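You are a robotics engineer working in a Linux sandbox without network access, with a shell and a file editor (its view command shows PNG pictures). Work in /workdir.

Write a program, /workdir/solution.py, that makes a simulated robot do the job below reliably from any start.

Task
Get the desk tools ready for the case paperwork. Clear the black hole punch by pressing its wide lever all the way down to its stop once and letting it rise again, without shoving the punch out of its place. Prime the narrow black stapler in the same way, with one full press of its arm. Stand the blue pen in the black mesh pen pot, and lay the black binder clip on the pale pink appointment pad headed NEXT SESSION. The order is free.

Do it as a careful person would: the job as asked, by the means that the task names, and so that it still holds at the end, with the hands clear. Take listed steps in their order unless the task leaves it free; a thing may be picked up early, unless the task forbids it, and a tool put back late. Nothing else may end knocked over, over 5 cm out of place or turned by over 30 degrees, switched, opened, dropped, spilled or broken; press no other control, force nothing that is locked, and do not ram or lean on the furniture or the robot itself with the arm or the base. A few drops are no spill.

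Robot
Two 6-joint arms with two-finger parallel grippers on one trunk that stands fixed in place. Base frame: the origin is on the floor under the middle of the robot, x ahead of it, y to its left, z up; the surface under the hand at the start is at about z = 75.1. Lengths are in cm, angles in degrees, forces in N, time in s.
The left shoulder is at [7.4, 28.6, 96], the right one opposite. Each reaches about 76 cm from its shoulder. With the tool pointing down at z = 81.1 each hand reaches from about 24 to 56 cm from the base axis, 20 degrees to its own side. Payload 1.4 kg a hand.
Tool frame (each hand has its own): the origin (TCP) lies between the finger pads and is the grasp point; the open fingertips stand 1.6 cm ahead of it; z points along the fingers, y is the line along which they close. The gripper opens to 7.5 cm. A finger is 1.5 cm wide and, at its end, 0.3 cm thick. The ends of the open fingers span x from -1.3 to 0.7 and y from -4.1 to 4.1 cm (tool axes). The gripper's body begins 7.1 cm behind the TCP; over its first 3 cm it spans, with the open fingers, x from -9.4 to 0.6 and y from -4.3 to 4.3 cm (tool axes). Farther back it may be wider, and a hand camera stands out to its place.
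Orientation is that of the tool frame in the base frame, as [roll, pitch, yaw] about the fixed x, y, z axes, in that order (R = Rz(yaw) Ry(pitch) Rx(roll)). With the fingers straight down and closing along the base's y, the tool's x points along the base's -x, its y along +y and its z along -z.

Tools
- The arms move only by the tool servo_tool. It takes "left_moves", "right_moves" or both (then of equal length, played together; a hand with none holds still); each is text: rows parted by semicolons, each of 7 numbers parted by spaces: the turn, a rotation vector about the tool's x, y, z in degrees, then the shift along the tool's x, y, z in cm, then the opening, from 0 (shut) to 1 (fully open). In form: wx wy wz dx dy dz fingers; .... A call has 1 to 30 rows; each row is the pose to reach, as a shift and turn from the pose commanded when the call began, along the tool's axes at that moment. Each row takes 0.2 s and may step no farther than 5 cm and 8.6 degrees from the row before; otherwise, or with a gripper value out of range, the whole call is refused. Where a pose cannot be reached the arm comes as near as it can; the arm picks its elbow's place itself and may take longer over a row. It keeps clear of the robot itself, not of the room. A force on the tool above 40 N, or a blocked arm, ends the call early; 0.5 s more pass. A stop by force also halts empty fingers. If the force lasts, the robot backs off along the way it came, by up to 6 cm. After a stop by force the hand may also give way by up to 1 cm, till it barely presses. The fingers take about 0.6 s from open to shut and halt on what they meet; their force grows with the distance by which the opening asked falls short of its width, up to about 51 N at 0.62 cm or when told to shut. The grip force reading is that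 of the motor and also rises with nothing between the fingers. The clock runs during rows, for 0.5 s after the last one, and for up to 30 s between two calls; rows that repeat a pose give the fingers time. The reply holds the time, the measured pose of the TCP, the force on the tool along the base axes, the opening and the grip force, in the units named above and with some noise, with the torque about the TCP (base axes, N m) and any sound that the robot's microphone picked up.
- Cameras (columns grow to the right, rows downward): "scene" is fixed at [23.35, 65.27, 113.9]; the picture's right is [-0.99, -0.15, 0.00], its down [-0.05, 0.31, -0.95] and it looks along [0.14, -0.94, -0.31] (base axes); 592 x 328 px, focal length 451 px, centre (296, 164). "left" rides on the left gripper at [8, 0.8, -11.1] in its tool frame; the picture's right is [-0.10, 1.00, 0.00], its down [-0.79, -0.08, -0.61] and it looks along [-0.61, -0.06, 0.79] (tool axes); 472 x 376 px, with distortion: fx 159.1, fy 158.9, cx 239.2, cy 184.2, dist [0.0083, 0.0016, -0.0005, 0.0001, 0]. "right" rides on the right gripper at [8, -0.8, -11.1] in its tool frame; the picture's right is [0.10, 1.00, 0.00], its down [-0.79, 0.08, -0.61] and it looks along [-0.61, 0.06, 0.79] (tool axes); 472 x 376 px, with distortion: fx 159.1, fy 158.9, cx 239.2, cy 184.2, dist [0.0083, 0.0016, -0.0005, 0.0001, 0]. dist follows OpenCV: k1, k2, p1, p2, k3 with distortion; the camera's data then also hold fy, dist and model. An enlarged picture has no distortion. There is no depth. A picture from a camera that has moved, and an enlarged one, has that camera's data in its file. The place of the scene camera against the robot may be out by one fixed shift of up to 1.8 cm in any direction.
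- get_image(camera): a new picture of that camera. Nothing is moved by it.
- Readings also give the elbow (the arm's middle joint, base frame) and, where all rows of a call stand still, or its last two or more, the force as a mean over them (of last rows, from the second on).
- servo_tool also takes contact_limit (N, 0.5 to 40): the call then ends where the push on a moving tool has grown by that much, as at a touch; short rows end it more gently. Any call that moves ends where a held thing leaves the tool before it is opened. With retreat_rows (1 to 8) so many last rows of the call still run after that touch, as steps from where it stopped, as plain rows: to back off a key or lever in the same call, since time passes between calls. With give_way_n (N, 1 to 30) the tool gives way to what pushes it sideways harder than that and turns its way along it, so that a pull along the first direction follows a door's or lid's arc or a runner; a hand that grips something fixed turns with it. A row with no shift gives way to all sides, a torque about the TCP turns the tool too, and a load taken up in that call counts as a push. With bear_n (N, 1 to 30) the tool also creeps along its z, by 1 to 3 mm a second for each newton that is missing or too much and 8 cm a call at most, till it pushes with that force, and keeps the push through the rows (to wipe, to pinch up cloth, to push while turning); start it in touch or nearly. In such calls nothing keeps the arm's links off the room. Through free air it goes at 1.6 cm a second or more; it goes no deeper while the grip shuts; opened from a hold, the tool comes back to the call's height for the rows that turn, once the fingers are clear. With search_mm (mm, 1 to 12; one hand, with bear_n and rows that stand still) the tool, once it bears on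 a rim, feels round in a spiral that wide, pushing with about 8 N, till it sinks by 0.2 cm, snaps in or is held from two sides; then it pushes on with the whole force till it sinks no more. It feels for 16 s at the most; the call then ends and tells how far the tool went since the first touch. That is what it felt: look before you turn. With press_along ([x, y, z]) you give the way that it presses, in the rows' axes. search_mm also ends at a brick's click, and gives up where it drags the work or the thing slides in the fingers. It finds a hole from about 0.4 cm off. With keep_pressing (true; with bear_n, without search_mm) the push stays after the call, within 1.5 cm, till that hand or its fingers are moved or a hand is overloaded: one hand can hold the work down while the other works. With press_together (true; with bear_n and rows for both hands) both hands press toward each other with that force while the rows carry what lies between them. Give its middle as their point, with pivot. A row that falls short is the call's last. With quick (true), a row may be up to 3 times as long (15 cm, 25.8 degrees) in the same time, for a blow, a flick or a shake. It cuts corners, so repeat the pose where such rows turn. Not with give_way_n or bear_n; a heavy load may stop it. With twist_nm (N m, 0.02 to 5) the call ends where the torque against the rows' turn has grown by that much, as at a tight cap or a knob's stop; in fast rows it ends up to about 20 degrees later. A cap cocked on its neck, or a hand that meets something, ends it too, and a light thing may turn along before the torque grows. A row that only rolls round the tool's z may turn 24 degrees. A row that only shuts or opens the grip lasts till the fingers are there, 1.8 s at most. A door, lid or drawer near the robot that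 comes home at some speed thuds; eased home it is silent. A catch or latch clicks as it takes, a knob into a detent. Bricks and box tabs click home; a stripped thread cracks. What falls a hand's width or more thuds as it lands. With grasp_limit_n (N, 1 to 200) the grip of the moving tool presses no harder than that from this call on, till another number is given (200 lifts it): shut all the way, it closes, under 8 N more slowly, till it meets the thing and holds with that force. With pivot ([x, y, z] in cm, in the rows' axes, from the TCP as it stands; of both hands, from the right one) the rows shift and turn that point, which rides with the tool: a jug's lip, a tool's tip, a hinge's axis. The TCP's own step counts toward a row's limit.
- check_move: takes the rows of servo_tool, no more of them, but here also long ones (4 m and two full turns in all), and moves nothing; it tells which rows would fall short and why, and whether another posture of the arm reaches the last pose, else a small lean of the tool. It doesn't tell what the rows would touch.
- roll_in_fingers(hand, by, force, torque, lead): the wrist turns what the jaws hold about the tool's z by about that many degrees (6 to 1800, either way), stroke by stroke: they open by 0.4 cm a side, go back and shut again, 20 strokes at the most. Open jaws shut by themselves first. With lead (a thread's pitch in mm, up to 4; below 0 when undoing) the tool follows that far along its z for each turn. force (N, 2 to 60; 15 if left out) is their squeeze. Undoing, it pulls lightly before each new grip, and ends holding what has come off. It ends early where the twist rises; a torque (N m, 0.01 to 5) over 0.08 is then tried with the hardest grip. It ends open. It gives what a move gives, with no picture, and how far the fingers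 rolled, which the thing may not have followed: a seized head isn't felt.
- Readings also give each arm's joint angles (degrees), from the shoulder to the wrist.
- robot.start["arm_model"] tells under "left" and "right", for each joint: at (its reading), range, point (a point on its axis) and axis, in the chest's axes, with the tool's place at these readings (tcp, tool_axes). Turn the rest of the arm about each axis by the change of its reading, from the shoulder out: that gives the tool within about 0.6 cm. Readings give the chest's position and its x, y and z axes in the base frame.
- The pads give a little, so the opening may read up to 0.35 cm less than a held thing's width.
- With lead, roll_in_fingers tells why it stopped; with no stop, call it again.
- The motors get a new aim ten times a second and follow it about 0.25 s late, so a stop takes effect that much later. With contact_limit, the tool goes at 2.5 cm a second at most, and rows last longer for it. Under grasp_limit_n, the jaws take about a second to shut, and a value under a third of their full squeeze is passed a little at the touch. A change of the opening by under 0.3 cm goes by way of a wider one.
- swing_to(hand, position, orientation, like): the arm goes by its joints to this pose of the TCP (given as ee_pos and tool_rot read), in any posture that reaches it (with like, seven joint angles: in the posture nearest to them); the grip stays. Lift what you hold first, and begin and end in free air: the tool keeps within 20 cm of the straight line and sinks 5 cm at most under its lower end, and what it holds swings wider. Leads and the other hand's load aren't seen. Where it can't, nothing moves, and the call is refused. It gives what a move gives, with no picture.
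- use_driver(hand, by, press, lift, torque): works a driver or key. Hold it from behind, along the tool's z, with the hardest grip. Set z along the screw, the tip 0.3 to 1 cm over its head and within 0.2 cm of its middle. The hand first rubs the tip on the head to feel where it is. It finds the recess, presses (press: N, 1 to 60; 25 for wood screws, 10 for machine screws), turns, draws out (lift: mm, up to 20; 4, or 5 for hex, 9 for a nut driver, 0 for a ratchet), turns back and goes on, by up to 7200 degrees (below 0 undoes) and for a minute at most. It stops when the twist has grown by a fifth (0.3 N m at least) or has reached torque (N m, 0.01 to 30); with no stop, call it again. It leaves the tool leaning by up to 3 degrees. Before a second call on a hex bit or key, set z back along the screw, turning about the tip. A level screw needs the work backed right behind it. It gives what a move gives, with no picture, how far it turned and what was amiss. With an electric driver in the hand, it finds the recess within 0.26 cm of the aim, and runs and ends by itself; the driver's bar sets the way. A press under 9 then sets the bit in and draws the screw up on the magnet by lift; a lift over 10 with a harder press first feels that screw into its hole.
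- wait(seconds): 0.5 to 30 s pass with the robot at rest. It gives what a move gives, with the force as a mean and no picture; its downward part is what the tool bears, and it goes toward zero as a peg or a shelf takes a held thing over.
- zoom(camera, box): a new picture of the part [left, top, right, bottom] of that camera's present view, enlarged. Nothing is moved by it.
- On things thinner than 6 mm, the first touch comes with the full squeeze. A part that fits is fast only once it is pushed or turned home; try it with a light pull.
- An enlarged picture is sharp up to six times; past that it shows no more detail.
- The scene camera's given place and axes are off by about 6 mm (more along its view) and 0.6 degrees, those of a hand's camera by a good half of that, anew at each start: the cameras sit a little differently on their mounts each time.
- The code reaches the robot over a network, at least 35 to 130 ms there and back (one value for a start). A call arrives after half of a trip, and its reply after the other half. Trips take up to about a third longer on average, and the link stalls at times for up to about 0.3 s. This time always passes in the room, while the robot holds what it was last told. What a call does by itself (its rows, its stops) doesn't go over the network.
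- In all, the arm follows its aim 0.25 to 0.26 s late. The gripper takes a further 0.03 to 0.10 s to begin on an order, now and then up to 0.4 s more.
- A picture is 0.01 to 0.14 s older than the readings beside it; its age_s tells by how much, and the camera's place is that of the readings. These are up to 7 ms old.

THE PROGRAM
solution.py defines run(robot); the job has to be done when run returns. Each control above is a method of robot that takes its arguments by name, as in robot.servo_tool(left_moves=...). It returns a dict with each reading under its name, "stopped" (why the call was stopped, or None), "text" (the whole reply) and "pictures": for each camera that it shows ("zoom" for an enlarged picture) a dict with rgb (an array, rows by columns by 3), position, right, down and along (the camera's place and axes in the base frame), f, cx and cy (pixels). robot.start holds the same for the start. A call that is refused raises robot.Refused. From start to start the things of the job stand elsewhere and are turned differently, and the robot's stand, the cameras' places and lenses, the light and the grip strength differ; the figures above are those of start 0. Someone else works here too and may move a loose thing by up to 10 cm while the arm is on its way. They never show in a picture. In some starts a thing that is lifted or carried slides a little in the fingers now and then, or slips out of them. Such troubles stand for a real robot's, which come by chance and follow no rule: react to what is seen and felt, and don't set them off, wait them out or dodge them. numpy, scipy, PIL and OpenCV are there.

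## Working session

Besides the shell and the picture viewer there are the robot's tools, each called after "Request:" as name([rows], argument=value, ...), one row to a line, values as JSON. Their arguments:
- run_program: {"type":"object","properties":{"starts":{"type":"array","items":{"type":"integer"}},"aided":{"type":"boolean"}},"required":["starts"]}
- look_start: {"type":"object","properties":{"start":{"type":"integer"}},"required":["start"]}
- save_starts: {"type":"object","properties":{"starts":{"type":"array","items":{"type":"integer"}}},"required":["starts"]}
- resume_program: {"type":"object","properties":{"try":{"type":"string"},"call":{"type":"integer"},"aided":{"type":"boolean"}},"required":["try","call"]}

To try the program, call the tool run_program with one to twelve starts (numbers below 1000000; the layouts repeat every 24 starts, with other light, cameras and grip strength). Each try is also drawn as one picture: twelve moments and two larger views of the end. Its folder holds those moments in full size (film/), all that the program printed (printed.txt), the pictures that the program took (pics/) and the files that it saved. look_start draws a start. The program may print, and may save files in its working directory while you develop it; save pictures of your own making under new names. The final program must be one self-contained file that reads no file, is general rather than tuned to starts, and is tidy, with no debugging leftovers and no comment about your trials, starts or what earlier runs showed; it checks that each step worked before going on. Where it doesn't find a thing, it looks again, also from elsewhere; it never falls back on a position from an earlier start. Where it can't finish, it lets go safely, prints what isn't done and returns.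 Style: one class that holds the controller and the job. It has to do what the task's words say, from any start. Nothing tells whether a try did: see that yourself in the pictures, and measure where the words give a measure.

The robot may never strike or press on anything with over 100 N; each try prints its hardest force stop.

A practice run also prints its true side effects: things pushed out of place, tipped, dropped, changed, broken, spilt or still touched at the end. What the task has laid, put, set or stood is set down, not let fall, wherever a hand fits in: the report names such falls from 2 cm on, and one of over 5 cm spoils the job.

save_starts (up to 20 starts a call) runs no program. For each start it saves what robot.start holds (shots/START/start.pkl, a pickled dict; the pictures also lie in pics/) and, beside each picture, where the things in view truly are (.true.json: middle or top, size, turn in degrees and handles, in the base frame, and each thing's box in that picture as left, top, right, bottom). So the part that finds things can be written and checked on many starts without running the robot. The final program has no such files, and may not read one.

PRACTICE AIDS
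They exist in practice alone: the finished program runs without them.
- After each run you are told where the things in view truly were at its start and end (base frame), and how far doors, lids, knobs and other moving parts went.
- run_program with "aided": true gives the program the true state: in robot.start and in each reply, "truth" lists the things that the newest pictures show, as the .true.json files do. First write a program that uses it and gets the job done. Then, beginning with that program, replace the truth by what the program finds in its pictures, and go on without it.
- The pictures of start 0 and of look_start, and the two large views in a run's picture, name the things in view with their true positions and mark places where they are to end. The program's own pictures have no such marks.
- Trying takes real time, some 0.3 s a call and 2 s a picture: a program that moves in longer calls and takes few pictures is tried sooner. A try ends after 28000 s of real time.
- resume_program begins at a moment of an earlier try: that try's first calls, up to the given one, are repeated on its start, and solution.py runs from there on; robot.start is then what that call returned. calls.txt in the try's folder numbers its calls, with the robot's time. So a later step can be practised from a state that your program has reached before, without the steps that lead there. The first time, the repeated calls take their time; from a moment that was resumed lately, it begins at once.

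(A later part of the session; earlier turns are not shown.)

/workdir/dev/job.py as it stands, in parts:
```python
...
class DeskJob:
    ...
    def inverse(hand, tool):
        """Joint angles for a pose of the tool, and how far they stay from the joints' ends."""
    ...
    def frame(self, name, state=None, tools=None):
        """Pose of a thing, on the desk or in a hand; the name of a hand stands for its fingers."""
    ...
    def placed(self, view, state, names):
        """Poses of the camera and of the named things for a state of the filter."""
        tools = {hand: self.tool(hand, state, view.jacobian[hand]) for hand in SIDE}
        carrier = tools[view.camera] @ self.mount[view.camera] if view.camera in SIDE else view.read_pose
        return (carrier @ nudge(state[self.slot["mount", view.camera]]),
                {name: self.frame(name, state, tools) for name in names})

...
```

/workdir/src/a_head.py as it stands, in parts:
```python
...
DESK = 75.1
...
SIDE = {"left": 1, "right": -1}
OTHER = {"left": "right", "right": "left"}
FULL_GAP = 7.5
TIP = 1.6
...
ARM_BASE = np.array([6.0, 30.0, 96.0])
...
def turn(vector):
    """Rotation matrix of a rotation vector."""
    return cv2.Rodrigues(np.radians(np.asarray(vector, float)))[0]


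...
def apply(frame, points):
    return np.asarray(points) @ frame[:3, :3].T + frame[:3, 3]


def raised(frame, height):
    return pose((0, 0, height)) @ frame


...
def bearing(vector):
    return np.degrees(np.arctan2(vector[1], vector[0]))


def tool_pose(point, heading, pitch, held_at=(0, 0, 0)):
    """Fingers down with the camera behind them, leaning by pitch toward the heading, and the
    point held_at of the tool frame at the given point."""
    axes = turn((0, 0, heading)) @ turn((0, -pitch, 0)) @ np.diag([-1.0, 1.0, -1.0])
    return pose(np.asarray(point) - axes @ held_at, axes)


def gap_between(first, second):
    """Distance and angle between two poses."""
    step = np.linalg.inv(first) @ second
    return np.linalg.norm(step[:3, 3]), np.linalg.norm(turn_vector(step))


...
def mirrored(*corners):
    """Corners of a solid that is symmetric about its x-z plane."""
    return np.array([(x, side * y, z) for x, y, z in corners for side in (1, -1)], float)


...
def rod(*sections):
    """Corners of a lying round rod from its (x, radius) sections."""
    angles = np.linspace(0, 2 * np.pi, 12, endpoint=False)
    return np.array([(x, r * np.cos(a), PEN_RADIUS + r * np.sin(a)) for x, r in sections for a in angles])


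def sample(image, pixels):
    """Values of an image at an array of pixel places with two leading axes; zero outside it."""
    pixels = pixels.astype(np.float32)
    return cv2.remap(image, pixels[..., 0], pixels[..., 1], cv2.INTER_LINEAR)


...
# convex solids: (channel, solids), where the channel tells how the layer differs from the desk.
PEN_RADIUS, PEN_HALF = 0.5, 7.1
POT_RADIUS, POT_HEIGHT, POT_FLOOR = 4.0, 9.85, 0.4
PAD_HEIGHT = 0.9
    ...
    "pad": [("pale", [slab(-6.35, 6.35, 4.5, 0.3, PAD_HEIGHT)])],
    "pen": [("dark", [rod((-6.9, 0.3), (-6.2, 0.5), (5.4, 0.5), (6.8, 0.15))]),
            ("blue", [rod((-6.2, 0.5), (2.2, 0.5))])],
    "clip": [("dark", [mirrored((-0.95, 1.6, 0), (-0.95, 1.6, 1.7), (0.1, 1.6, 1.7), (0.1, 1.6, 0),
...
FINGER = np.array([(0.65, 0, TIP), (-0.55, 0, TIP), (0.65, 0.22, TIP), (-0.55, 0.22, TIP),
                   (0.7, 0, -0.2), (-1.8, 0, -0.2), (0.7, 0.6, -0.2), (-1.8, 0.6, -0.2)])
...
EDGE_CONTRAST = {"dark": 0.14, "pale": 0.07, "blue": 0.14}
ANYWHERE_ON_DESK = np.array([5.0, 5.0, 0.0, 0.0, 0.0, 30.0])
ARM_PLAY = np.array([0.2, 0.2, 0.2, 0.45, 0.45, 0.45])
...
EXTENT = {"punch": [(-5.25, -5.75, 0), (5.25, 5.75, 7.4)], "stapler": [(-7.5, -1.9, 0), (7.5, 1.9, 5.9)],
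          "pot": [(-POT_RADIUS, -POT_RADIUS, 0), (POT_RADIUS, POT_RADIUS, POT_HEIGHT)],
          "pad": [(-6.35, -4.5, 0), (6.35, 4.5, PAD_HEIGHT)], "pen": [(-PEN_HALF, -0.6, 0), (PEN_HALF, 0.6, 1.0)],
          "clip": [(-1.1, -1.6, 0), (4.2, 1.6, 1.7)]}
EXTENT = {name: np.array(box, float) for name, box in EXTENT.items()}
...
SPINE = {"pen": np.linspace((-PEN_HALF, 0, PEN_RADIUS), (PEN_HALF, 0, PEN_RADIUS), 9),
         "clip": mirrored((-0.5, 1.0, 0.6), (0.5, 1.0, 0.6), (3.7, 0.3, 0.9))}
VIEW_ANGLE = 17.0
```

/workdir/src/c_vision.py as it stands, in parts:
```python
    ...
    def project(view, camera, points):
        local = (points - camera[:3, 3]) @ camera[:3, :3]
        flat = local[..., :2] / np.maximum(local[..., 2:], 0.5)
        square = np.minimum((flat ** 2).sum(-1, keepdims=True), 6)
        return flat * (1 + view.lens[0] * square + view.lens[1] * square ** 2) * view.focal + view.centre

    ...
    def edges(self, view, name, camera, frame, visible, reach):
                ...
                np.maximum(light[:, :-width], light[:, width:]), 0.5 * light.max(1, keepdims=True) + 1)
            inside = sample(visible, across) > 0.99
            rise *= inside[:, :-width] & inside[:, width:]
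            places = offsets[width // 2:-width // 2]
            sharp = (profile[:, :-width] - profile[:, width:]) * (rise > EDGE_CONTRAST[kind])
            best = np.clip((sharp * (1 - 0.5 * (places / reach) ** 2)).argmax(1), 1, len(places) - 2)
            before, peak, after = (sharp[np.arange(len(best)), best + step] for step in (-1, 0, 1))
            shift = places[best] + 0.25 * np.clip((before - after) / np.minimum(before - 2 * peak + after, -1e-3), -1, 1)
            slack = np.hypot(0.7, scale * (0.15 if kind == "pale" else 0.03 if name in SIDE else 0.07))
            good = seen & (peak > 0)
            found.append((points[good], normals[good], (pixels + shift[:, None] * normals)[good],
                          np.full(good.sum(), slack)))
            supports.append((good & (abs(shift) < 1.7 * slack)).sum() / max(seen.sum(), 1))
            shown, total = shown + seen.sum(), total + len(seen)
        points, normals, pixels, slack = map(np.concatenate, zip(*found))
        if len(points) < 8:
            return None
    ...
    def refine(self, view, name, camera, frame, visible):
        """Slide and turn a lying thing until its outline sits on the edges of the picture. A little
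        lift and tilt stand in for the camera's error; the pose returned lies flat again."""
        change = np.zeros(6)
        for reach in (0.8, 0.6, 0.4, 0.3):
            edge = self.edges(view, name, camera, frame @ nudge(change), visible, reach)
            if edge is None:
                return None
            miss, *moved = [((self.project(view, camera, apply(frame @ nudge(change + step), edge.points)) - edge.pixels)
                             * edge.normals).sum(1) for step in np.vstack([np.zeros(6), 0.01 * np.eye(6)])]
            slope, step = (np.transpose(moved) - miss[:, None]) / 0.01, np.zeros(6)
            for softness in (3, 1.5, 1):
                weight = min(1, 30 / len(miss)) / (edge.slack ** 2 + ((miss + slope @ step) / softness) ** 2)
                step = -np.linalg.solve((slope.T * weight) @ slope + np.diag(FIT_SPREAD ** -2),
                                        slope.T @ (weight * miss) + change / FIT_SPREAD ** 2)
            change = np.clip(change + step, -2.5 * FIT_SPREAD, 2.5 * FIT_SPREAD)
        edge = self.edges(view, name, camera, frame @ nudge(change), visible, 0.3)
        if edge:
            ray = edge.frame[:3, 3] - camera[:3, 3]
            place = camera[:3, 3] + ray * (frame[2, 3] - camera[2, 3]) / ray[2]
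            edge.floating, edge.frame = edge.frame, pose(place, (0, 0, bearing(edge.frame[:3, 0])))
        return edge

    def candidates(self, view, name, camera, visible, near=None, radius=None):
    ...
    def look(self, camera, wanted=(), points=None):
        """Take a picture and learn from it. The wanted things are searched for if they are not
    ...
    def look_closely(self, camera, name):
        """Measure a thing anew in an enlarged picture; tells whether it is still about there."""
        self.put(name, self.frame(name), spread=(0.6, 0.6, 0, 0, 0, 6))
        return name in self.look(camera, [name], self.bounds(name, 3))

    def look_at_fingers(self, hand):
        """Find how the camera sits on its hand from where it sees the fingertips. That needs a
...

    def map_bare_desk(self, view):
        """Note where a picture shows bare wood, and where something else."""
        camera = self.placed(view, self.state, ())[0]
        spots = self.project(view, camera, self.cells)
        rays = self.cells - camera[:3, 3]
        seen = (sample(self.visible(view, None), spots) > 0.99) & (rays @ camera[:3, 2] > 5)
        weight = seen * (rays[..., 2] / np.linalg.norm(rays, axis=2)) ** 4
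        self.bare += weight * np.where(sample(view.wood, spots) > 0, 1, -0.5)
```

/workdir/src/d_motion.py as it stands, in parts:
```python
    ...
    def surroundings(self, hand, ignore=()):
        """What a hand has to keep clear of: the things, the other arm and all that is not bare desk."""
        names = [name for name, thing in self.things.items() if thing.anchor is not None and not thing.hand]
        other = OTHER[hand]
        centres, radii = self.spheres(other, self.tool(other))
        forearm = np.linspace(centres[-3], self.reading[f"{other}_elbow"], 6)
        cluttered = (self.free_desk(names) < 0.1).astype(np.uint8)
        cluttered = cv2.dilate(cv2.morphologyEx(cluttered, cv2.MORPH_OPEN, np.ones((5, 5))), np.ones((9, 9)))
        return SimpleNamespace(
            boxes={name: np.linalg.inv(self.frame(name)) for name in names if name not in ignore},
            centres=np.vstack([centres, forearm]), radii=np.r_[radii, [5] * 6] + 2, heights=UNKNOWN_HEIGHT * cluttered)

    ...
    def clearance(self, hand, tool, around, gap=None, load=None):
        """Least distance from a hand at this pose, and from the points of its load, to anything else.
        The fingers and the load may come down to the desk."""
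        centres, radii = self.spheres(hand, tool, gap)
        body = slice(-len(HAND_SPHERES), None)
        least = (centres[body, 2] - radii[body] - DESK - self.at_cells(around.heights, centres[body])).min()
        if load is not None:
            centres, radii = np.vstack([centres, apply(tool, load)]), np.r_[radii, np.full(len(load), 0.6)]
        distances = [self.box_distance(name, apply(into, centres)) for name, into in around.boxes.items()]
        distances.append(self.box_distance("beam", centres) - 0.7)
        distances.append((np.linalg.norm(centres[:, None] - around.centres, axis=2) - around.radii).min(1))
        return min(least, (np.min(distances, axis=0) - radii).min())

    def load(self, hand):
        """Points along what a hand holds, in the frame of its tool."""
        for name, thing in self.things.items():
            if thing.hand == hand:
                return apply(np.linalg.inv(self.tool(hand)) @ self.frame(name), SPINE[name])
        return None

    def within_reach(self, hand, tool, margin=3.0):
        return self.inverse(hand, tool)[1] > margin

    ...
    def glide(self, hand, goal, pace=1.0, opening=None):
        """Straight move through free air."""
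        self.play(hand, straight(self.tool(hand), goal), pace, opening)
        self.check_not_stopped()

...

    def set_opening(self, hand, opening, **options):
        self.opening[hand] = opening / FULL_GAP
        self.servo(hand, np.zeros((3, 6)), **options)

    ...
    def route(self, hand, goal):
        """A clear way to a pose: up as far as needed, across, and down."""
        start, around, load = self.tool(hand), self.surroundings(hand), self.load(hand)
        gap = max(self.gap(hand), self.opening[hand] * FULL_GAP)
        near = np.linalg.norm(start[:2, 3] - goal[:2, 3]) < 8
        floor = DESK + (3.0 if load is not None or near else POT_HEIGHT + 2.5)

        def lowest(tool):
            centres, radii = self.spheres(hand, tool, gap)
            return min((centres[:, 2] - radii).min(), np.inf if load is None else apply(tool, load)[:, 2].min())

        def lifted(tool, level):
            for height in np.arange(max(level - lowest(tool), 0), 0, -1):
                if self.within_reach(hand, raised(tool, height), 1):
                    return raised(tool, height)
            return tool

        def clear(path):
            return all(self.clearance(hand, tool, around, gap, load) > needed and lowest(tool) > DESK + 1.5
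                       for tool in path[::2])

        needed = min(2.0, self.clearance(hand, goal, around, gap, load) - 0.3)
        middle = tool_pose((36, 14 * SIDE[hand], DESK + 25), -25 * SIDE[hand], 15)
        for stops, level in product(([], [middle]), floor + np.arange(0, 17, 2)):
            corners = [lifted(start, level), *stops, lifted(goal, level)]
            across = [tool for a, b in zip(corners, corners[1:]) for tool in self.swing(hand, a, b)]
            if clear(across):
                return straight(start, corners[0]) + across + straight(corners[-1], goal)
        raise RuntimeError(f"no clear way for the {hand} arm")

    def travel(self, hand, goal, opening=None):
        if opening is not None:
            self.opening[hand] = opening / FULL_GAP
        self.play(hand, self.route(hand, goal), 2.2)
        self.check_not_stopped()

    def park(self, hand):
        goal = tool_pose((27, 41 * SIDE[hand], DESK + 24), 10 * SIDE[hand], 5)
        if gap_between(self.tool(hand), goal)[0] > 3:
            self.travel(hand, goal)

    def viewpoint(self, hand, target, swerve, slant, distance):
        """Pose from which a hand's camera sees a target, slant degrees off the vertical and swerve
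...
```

View /workdir/view/a.png

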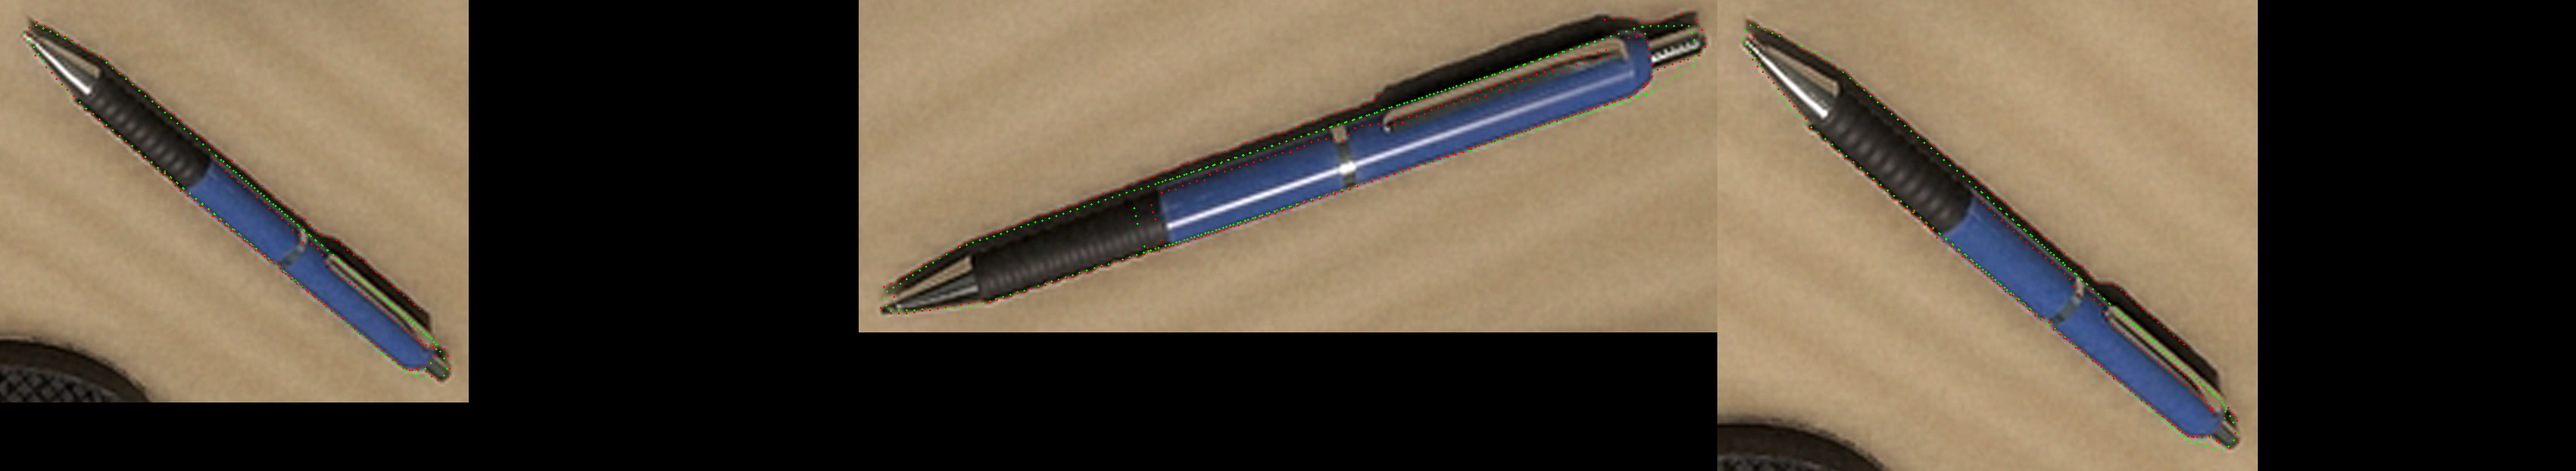

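```bash
cd /workdir; python3 - <<'EOF'
s=open('src/a_head.py').read()
s=s.replace('''    "pen": [("dark", [rod((-6.9, 0.3), (-6.2, 0.5), (5.4, 0.5), (6.8, 0.15))]),
            ("blue", [rod((-6.2, 0.5), (2.2, 0.5))])],''','''    "pen": [("dark", [np.vstack([rod((-7.05, 0.22), (-6.0, 0.48), (5.3, 0.5), (7.0, 0.1)),
                                 mirrored((-7.05, 0.2, 0), (-6.0, 0.45, 0), (5.3, 0.45, 0), (7.0, 0.08, 0))])]),
            ("blue", [rod((BARREL[0], 0.45), (BARREL[1], 0.45))])],''')
s=s.replace('''PEN_RADIUS, PEN_HALF = 0.5, 7.1''','''PEN_RADIUS, PEN_HALF, BARREL = 0.5, 7.1, (-6.15, 1.85)''')
s=s.replace('''ANYWHERE_ON_DESK =''','''SHAPE_SLACK = {"punch": 0.08, "stapler": 0.08, "pot": 0.07, "pad": 0.15, "pen": 0.11, "clip": 0.11,
               "left": 0.03, "right": 0.03}
ANYWHERE_ON_DESK =''',1)
s=s.replace('''         "clip": mirrored((-0.5, 1.0, 0.6), (0.5, 1.0, 0.6), (3.7, 0.3, 0.9))}
VIEW_ANGLE = 17.0
''','''         "clip": mirrored((-0.5, 1.0, 0.5), (0.5, 1.0, 0.5), (3.7, 0.3, 0.8))}
SPINE_RADIUS = 0.5
VIEW_ANGLE = 17.0

# Levers: hinge, place to press and full turn. Loose things: where they go, their width in the
# grip, the opening with which to take them and the height of the fingertips over the desk.
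LEVERS = {"stapler": (np.array([-5.85, 0, 2.4]), np.array([4.0, 0, 5.8]), 9.0),
          "punch": (np.array([-2.9, 0, 3.4]), np.array([3.5, 0, 7.15]), 16.0)}
LOOSE = {"clip": SimpleNamespace(home="pad", width=3.2, opening=5.8, height=0.3),
         "pen": SimpleNamespace(home="pot", width=1.0, opening=3.4, height=0.0)}
HOVER = 8.0
GRIP_FORCE = 25.0
MOST_PRESS = 32.0
''')
open('src/a_head.py','w').write(s)

s=open('src/c_vision.py').read()
s=s.replace('''scale * (0.15 if kind == "pale" else 0.03 if name in SIDE else 0.07))''','''scale * SHAPE_SLACK[name])''')
s=s.replace('''            ray = edge.frame[:3, 3] - camera[:3, 3]
            place = camera[:3, 3] + ray * (frame[2, 3] - camera[2, 3]) / ray[2]
''','''            ray = edge.frame[:3, 3] - camera[:3, 3]
            place = camera[:3, 3] + ray * (DESK - camera[2, 3]) / ray[2]
            if name in LOOSE and self.margin_on_pad([place]) > 0:
                place += ray * PAD_HEIGHT / ray[2]
''')
s=s.replace('''    def map_bare_desk(self''','''    def barrel_votes(self, view, frames):
        """For each pose of the pen, the length (cm) of blue barrel that a picture shows there,
        less the length along which it shows none."""
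        camera = self.placed(view, self.state, ())[0]
        marks = np.array([(x, 0, PEN_RADIUS, 1) for x in np.linspace(*BARREL, 17)])
        points = (frames @ marks.T).transpose(0, 2, 1)[..., :3]
        pixels = self.project(view, camera, points)
        scale = view.focal[0] / np.maximum((points[:, 1:] - camera[:3, 3]) @ camera[:3, 2], 3)
        steps, middles = np.diff(pixels, axis=1), (pixels[:, 1:] + pixels[:, :-1]) / 2
        lengths = np.linalg.norm(steps, axis=2) + 1e-6
        across = steps[..., ::-1] * (1, -1) * (scale / lengths)[..., None]
        blue = cv2.GaussianBlur((view.tint[..., 1] > 0.75 * self.desk_tint[view.camera][1]).astype(np.float32),
                                (0, 0), 0.15 * np.median(scale))
        weight = lengths / scale * sample(view.open.astype(np.float32), middles)
        votes = []
        for offset in np.arange(-0.8, 0.81, 0.2):
            left, middle, right = (sample(blue, middles + (offset + side) * across) for side in (-1, 0, 1))
            votes.append(((np.minimum(2 * (middle - np.maximum(left, right)), 1) - 0.35) * weight).sum(1))
        return np.max(votes, axis=0)

    def map_bare_desk(self''')
open('src/c_vision.py','w').write(s)

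s=open('src/d_motion.py').read()
s=s.replace('''        forearm = np.linspace(centres[-3], self.reading[f"{other}_elbow"], 6)
''','''        forearm = np.linspace(centres[-3], self.reading[f"{other}_elbow"], 6)
        radii = np.r_[radii, [5] * 6] + (-np.inf if other in ignore else 2)
''').replace("radii=np.r_[radii, [5] * 6] + 2, heights","radii=radii, heights")
s=s.replace("np.full(len(load), 0.6)","np.full(len(load), SPINE_RADIUS)")
old=s[s.index('    def load(self'):s.index('    def within_reach')]
s=s.replace(old,'''    def held(self, hand):
        return next((name for name, thing in self.things.items() if thing.hand == hand), None)

    def grip(self, name):
        """Pose of a held thing in the frame of its tool."""
        return np.linalg.inv(self.tool(self.things[name].hand)) @ self.frame(name)

    def load(self, hand):
        """Points along what a hand holds, in the frame of its tool."""
        name = self.held(hand)
        return name and apply(self.grip(name), SPINE[name])

''')
s=s.replace('''DESK + (3.0 if load is not None or near else POT_HEIGHT + 2.5)''','''DESK + (3.0 if near else POT_HEIGHT + 2.5)''')
s=s.replace('''    def set_opening(self''','''    def lower(self, hand, goal, leeway=0.8):
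        """Go down gently until the tool is at the goal or rests on something close above it."""
        for _ in range(3):
            before = self.tool(hand)[2, 3]
            self.glide(hand, goal, 0.6)
            level = self.tool(hand)[2, 3]
            if level - goal[2, 3] < 0.1 or before - level < 0.03 or level - goal[2, 3] > leeway:
                break
        if level - goal[2, 3] > leeway:
            raise RuntimeError(f"the {hand} hand met something on its way down")

    def set_opening(self''')
open('src/d_motion.py','w').write(s)
EOF
cat > src/e_job.py <<'EOF'

    # ---------------------------------------------------------------- finding things

    def missing(self):
        return [name for name, thing in self.things.items() if thing.anchor is None]

    def use(self, hand):
        self.park(OTHER[hand])

    def survey(self, hand):
        """Look over the desk from several places, which also shows the errors of the arm."""
        target = np.array([44, 4 if hand == "left" else -12, DESK])
        mounted = False
        for view in (None, (-30, 38, 38), (0, 26, 36), (30, 38, 38)):
            if view:
                goal = self.viewpoint(hand, target, view[0] * SIDE[hand], *view[1:])
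                if goal is None:
                    continue
                self.travel(hand, goal, FULL_GAP)
            mounted = mounted or self.look_at_fingers(hand)
            self.look(hand, self.missing())

    def visit(self, target, swerves=(0, -30, 30)):
        """Bring the cameras of the free hands to see a point from one side after another."""
        hands = sorted(SIDE, key=lambda hand: np.linalg.norm(target - ARM_BASE * (1, SIDE[hand], 1)))
        for hand, swerve in product(hands, swerves):
            if not self.held(hand):
                self.use(hand)
                goals = (self.viewpoint(hand, target, swerve, slant, distance)
                         for slant, distance in product((15, 25, 35, 45), (30, 36, 42)))
                goal = next((goal for goal in goals if goal is not None), None)
                if goal is not None:
                    self.travel(hand, goal, FULL_GAP)
                    yield hand

    def find(self, name, camera=None):
        """Search for a thing anew: from where a camera is, around its last place, then all over the desk."""
        thing = self.things[name]
        places = [] if thing.anchor is None else [(np.r_[self.frame(name)[:2, 3], DESK], (0, -30, 30))]
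        places += [(np.array([x, y, DESK]), (0,)) for x, y in LOOKOUTS]
        thing.anchor = thing.hand = None
        cameras = chain([camera] if camera else [], *(self.visit(*place) for place in places), ["scene"])
        if not any(name in self.look(camera, [name]) for camera in cameras):
            raise RuntimeError(f"the {name} is nowhere to be seen")

    def margin_on_pad(self, points):
        """How far some points stay within the outline of the pad."""
        if self.things["pad"].anchor is None:
            return -np.inf
        return (EXTENT["pad"][1] - abs(apply(np.linalg.inv(self.frame("pad")), points)))[:, :2].min()

    def stays_put(self, camera, name):
        """Measure a thing from close by; if it has been moved, find it again and tell so."""
        before = self.frame(name)
        if not self.look_closely(camera, name):
            self.find(name, camera)
            return False
        shift, angle = gap_between(before, self.frame(name))
        return shift < 1.5 and (angle < 12 or name == "pot")

    # ---------------------------------------------------------------- planning

    def easiest(self, hand, options, around, gap, load=None, lift=HOVER):
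        """The least awkward of some (cost, pose) options that a hand can come down to."""
        best = np.inf, None
        for cost, tool in sorted(options, key=lambda option: option[0]):
            if cost >= best[0]:
                break
            margin = min(self.inverse(hand, raised(tool, height))[1] for height in (0, lift))
            room = self.clearance(hand, tool, around, gap, load) if margin > 3 else -1
            cost += max(0, 14 - margin) / 8 + max(0, 2.5 - room)
            if room > 0.4 and cost < best[0]:
                best = cost, tool
        return best

    @staticmethod
    def outward(hand, point):
        return bearing(point - ARM_BASE * (1, SIDE[hand], 1))

    def plan_press(self, name):
        """Hand and pose with which the shut fingertips just touch a lever."""
        point = apply(self.frame(name), LEVERS[name][1])
        plans = []
        for hand in SIDE:
            options = [(abs(pitch - 10) / 10 + abs(swerve) / 30,
                        tool_pose(point - (0, 0, 2), self.outward(hand, point) + swerve, pitch, (0, 0, TIP)))
                       for pitch, swerve in product(range(0, 31, 5), range(-30, 31, 15))]
            around = self.surroundings(hand, (name, OTHER[hand]))
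            cost, tool = self.easiest(hand, options, around, 0, lift=HOVER + 2)
            plans.append((cost + 0.3 * (hand == "left"), hand, tool))
        cost, hand, tool = min(plans, key=lambda plan: plan[0])
        if tool is None:
            raise RuntimeError(f"no hand can get at the {name}")
        return hand, raised(tool, 2)

    @staticmethod
    def grasps(name, frame, final):
        """Ways to take a lying thing, with their costs. For the pot the pen is taken by an end,
        with its length on the side of the camera, so that it hangs down once the hand tips up."""
        if name == "clip":
            ways = product(((-0.2, 0, 0), (-0.2, 180, 0)), np.arange(-10, 46, 5))
        elif final:
            ways = product(((-5.0, 180, 0), (4.5, 0, 0.3)), np.arange(-25, 16, 5))
        else:
            ways = product([(x, way, abs(x) / 4) for x in (-4, 0, 4) for way in (0, 180)], np.arange(-20, 46, 10))
        for (along, way, cost), pitch in ways:
            height = LOOSE[name].height + 0.6 * abs(np.sin(np.radians(pitch)))
            yield (cost + (pitch / 30) ** 2,
                   tool_pose(apply(frame, (along, 0, height)), bearing(frame[:3, 0]) + way, pitch, (0, 0, TIP)))

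    @staticmethod
    def laid(name, grip, point, heading, tilt):
        """Pose of a tool that lays a thing with its middle at a point, tipped by tilt degrees."""
        level = bearing((grip[2, 2], grip[0, 2])) % 360 - 180
        spine = apply(grip, SPINE[name])
        tool = tool_pose(point, heading, level + tilt, spine.mean(0))
        lowest = min(apply(tool, spine)[:, 2].min() - SPINE_RADIUS, apply(tool, FINGER)[:, 2].min())
        return raised(tool, point[2] + 0.05 - lowest)

    def plan_release(self, name, hand, grip, around):
        """Cost and pose of the tool at which a thing that is held like this is at its goal."""
        home = self.frame(LOOSE[name].home)[:3, 3]
        outward, options = self.outward(hand, home), []
        if name == "clip":
            for short, swerve, tilt in product((0, 1.5), range(-45, 46, 15), range(-10, 31, 5)):
                point = home + turn((0, 0, outward)) @ (-short, 0, PAD_HEIGHT)
                options.append((short / 2 + abs(swerve) / 45 + (tilt / 15) ** 2,
                                self.laid(name, grip, point, outward + swerve, tilt)))
            return self.easiest(hand, options, around, LOOSE[name].opening, apply(grip, SPINE[name]))
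        near, foot = sorted(apply(grip, SPINE[name][[0, -1]]), key=np.linalg.norm)
        for lean, swerve in product(range(-10, 26, 5), range(-45, 46, 15)):
            pitch = 90 - bearing((foot - near)[::2]) - lean
            point = home + turn((0, 0, outward + swerve)) @ (-4 * np.tan(np.radians(lean)), 0, POT_FLOOR + 0.2)
            options.append((((lean - 12) / 12) ** 2 + abs(swerve) / 45 + max(0, pitch - 60) / 15,
                            tool_pose(point, outward + swerve, pitch, foot)))
        return self.easiest(hand, options, around, LOOSE[name].opening, lift=POT_HEIGHT + 3)

    def plan_direct(self, name, frame, around, known):
        """Cost, hand and grasp of the easiest way to take a thing from here straight to its goal.
        The costs of releasing each grip are kept in known."""
        best = np.inf, None, None
        for hand in SIDE:
            for index, option in enumerate(self.grasps(name, frame, True)):
                cost, tool = self.easiest(hand, [option], around[hand], LOOSE[name].opening)
                if cost < best[0]:
                    if (hand, index) not in known:
                        grip = np.linalg.inv(tool) @ frame
                        known[hand, index] = self.plan_release(name, hand, grip, around[hand].without_pad)[0]
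                    if cost + known[hand, index] < best[0]:
                        best = cost + known[hand, index], hand, tool
        return best
EOF
```

```text
(no output)
```

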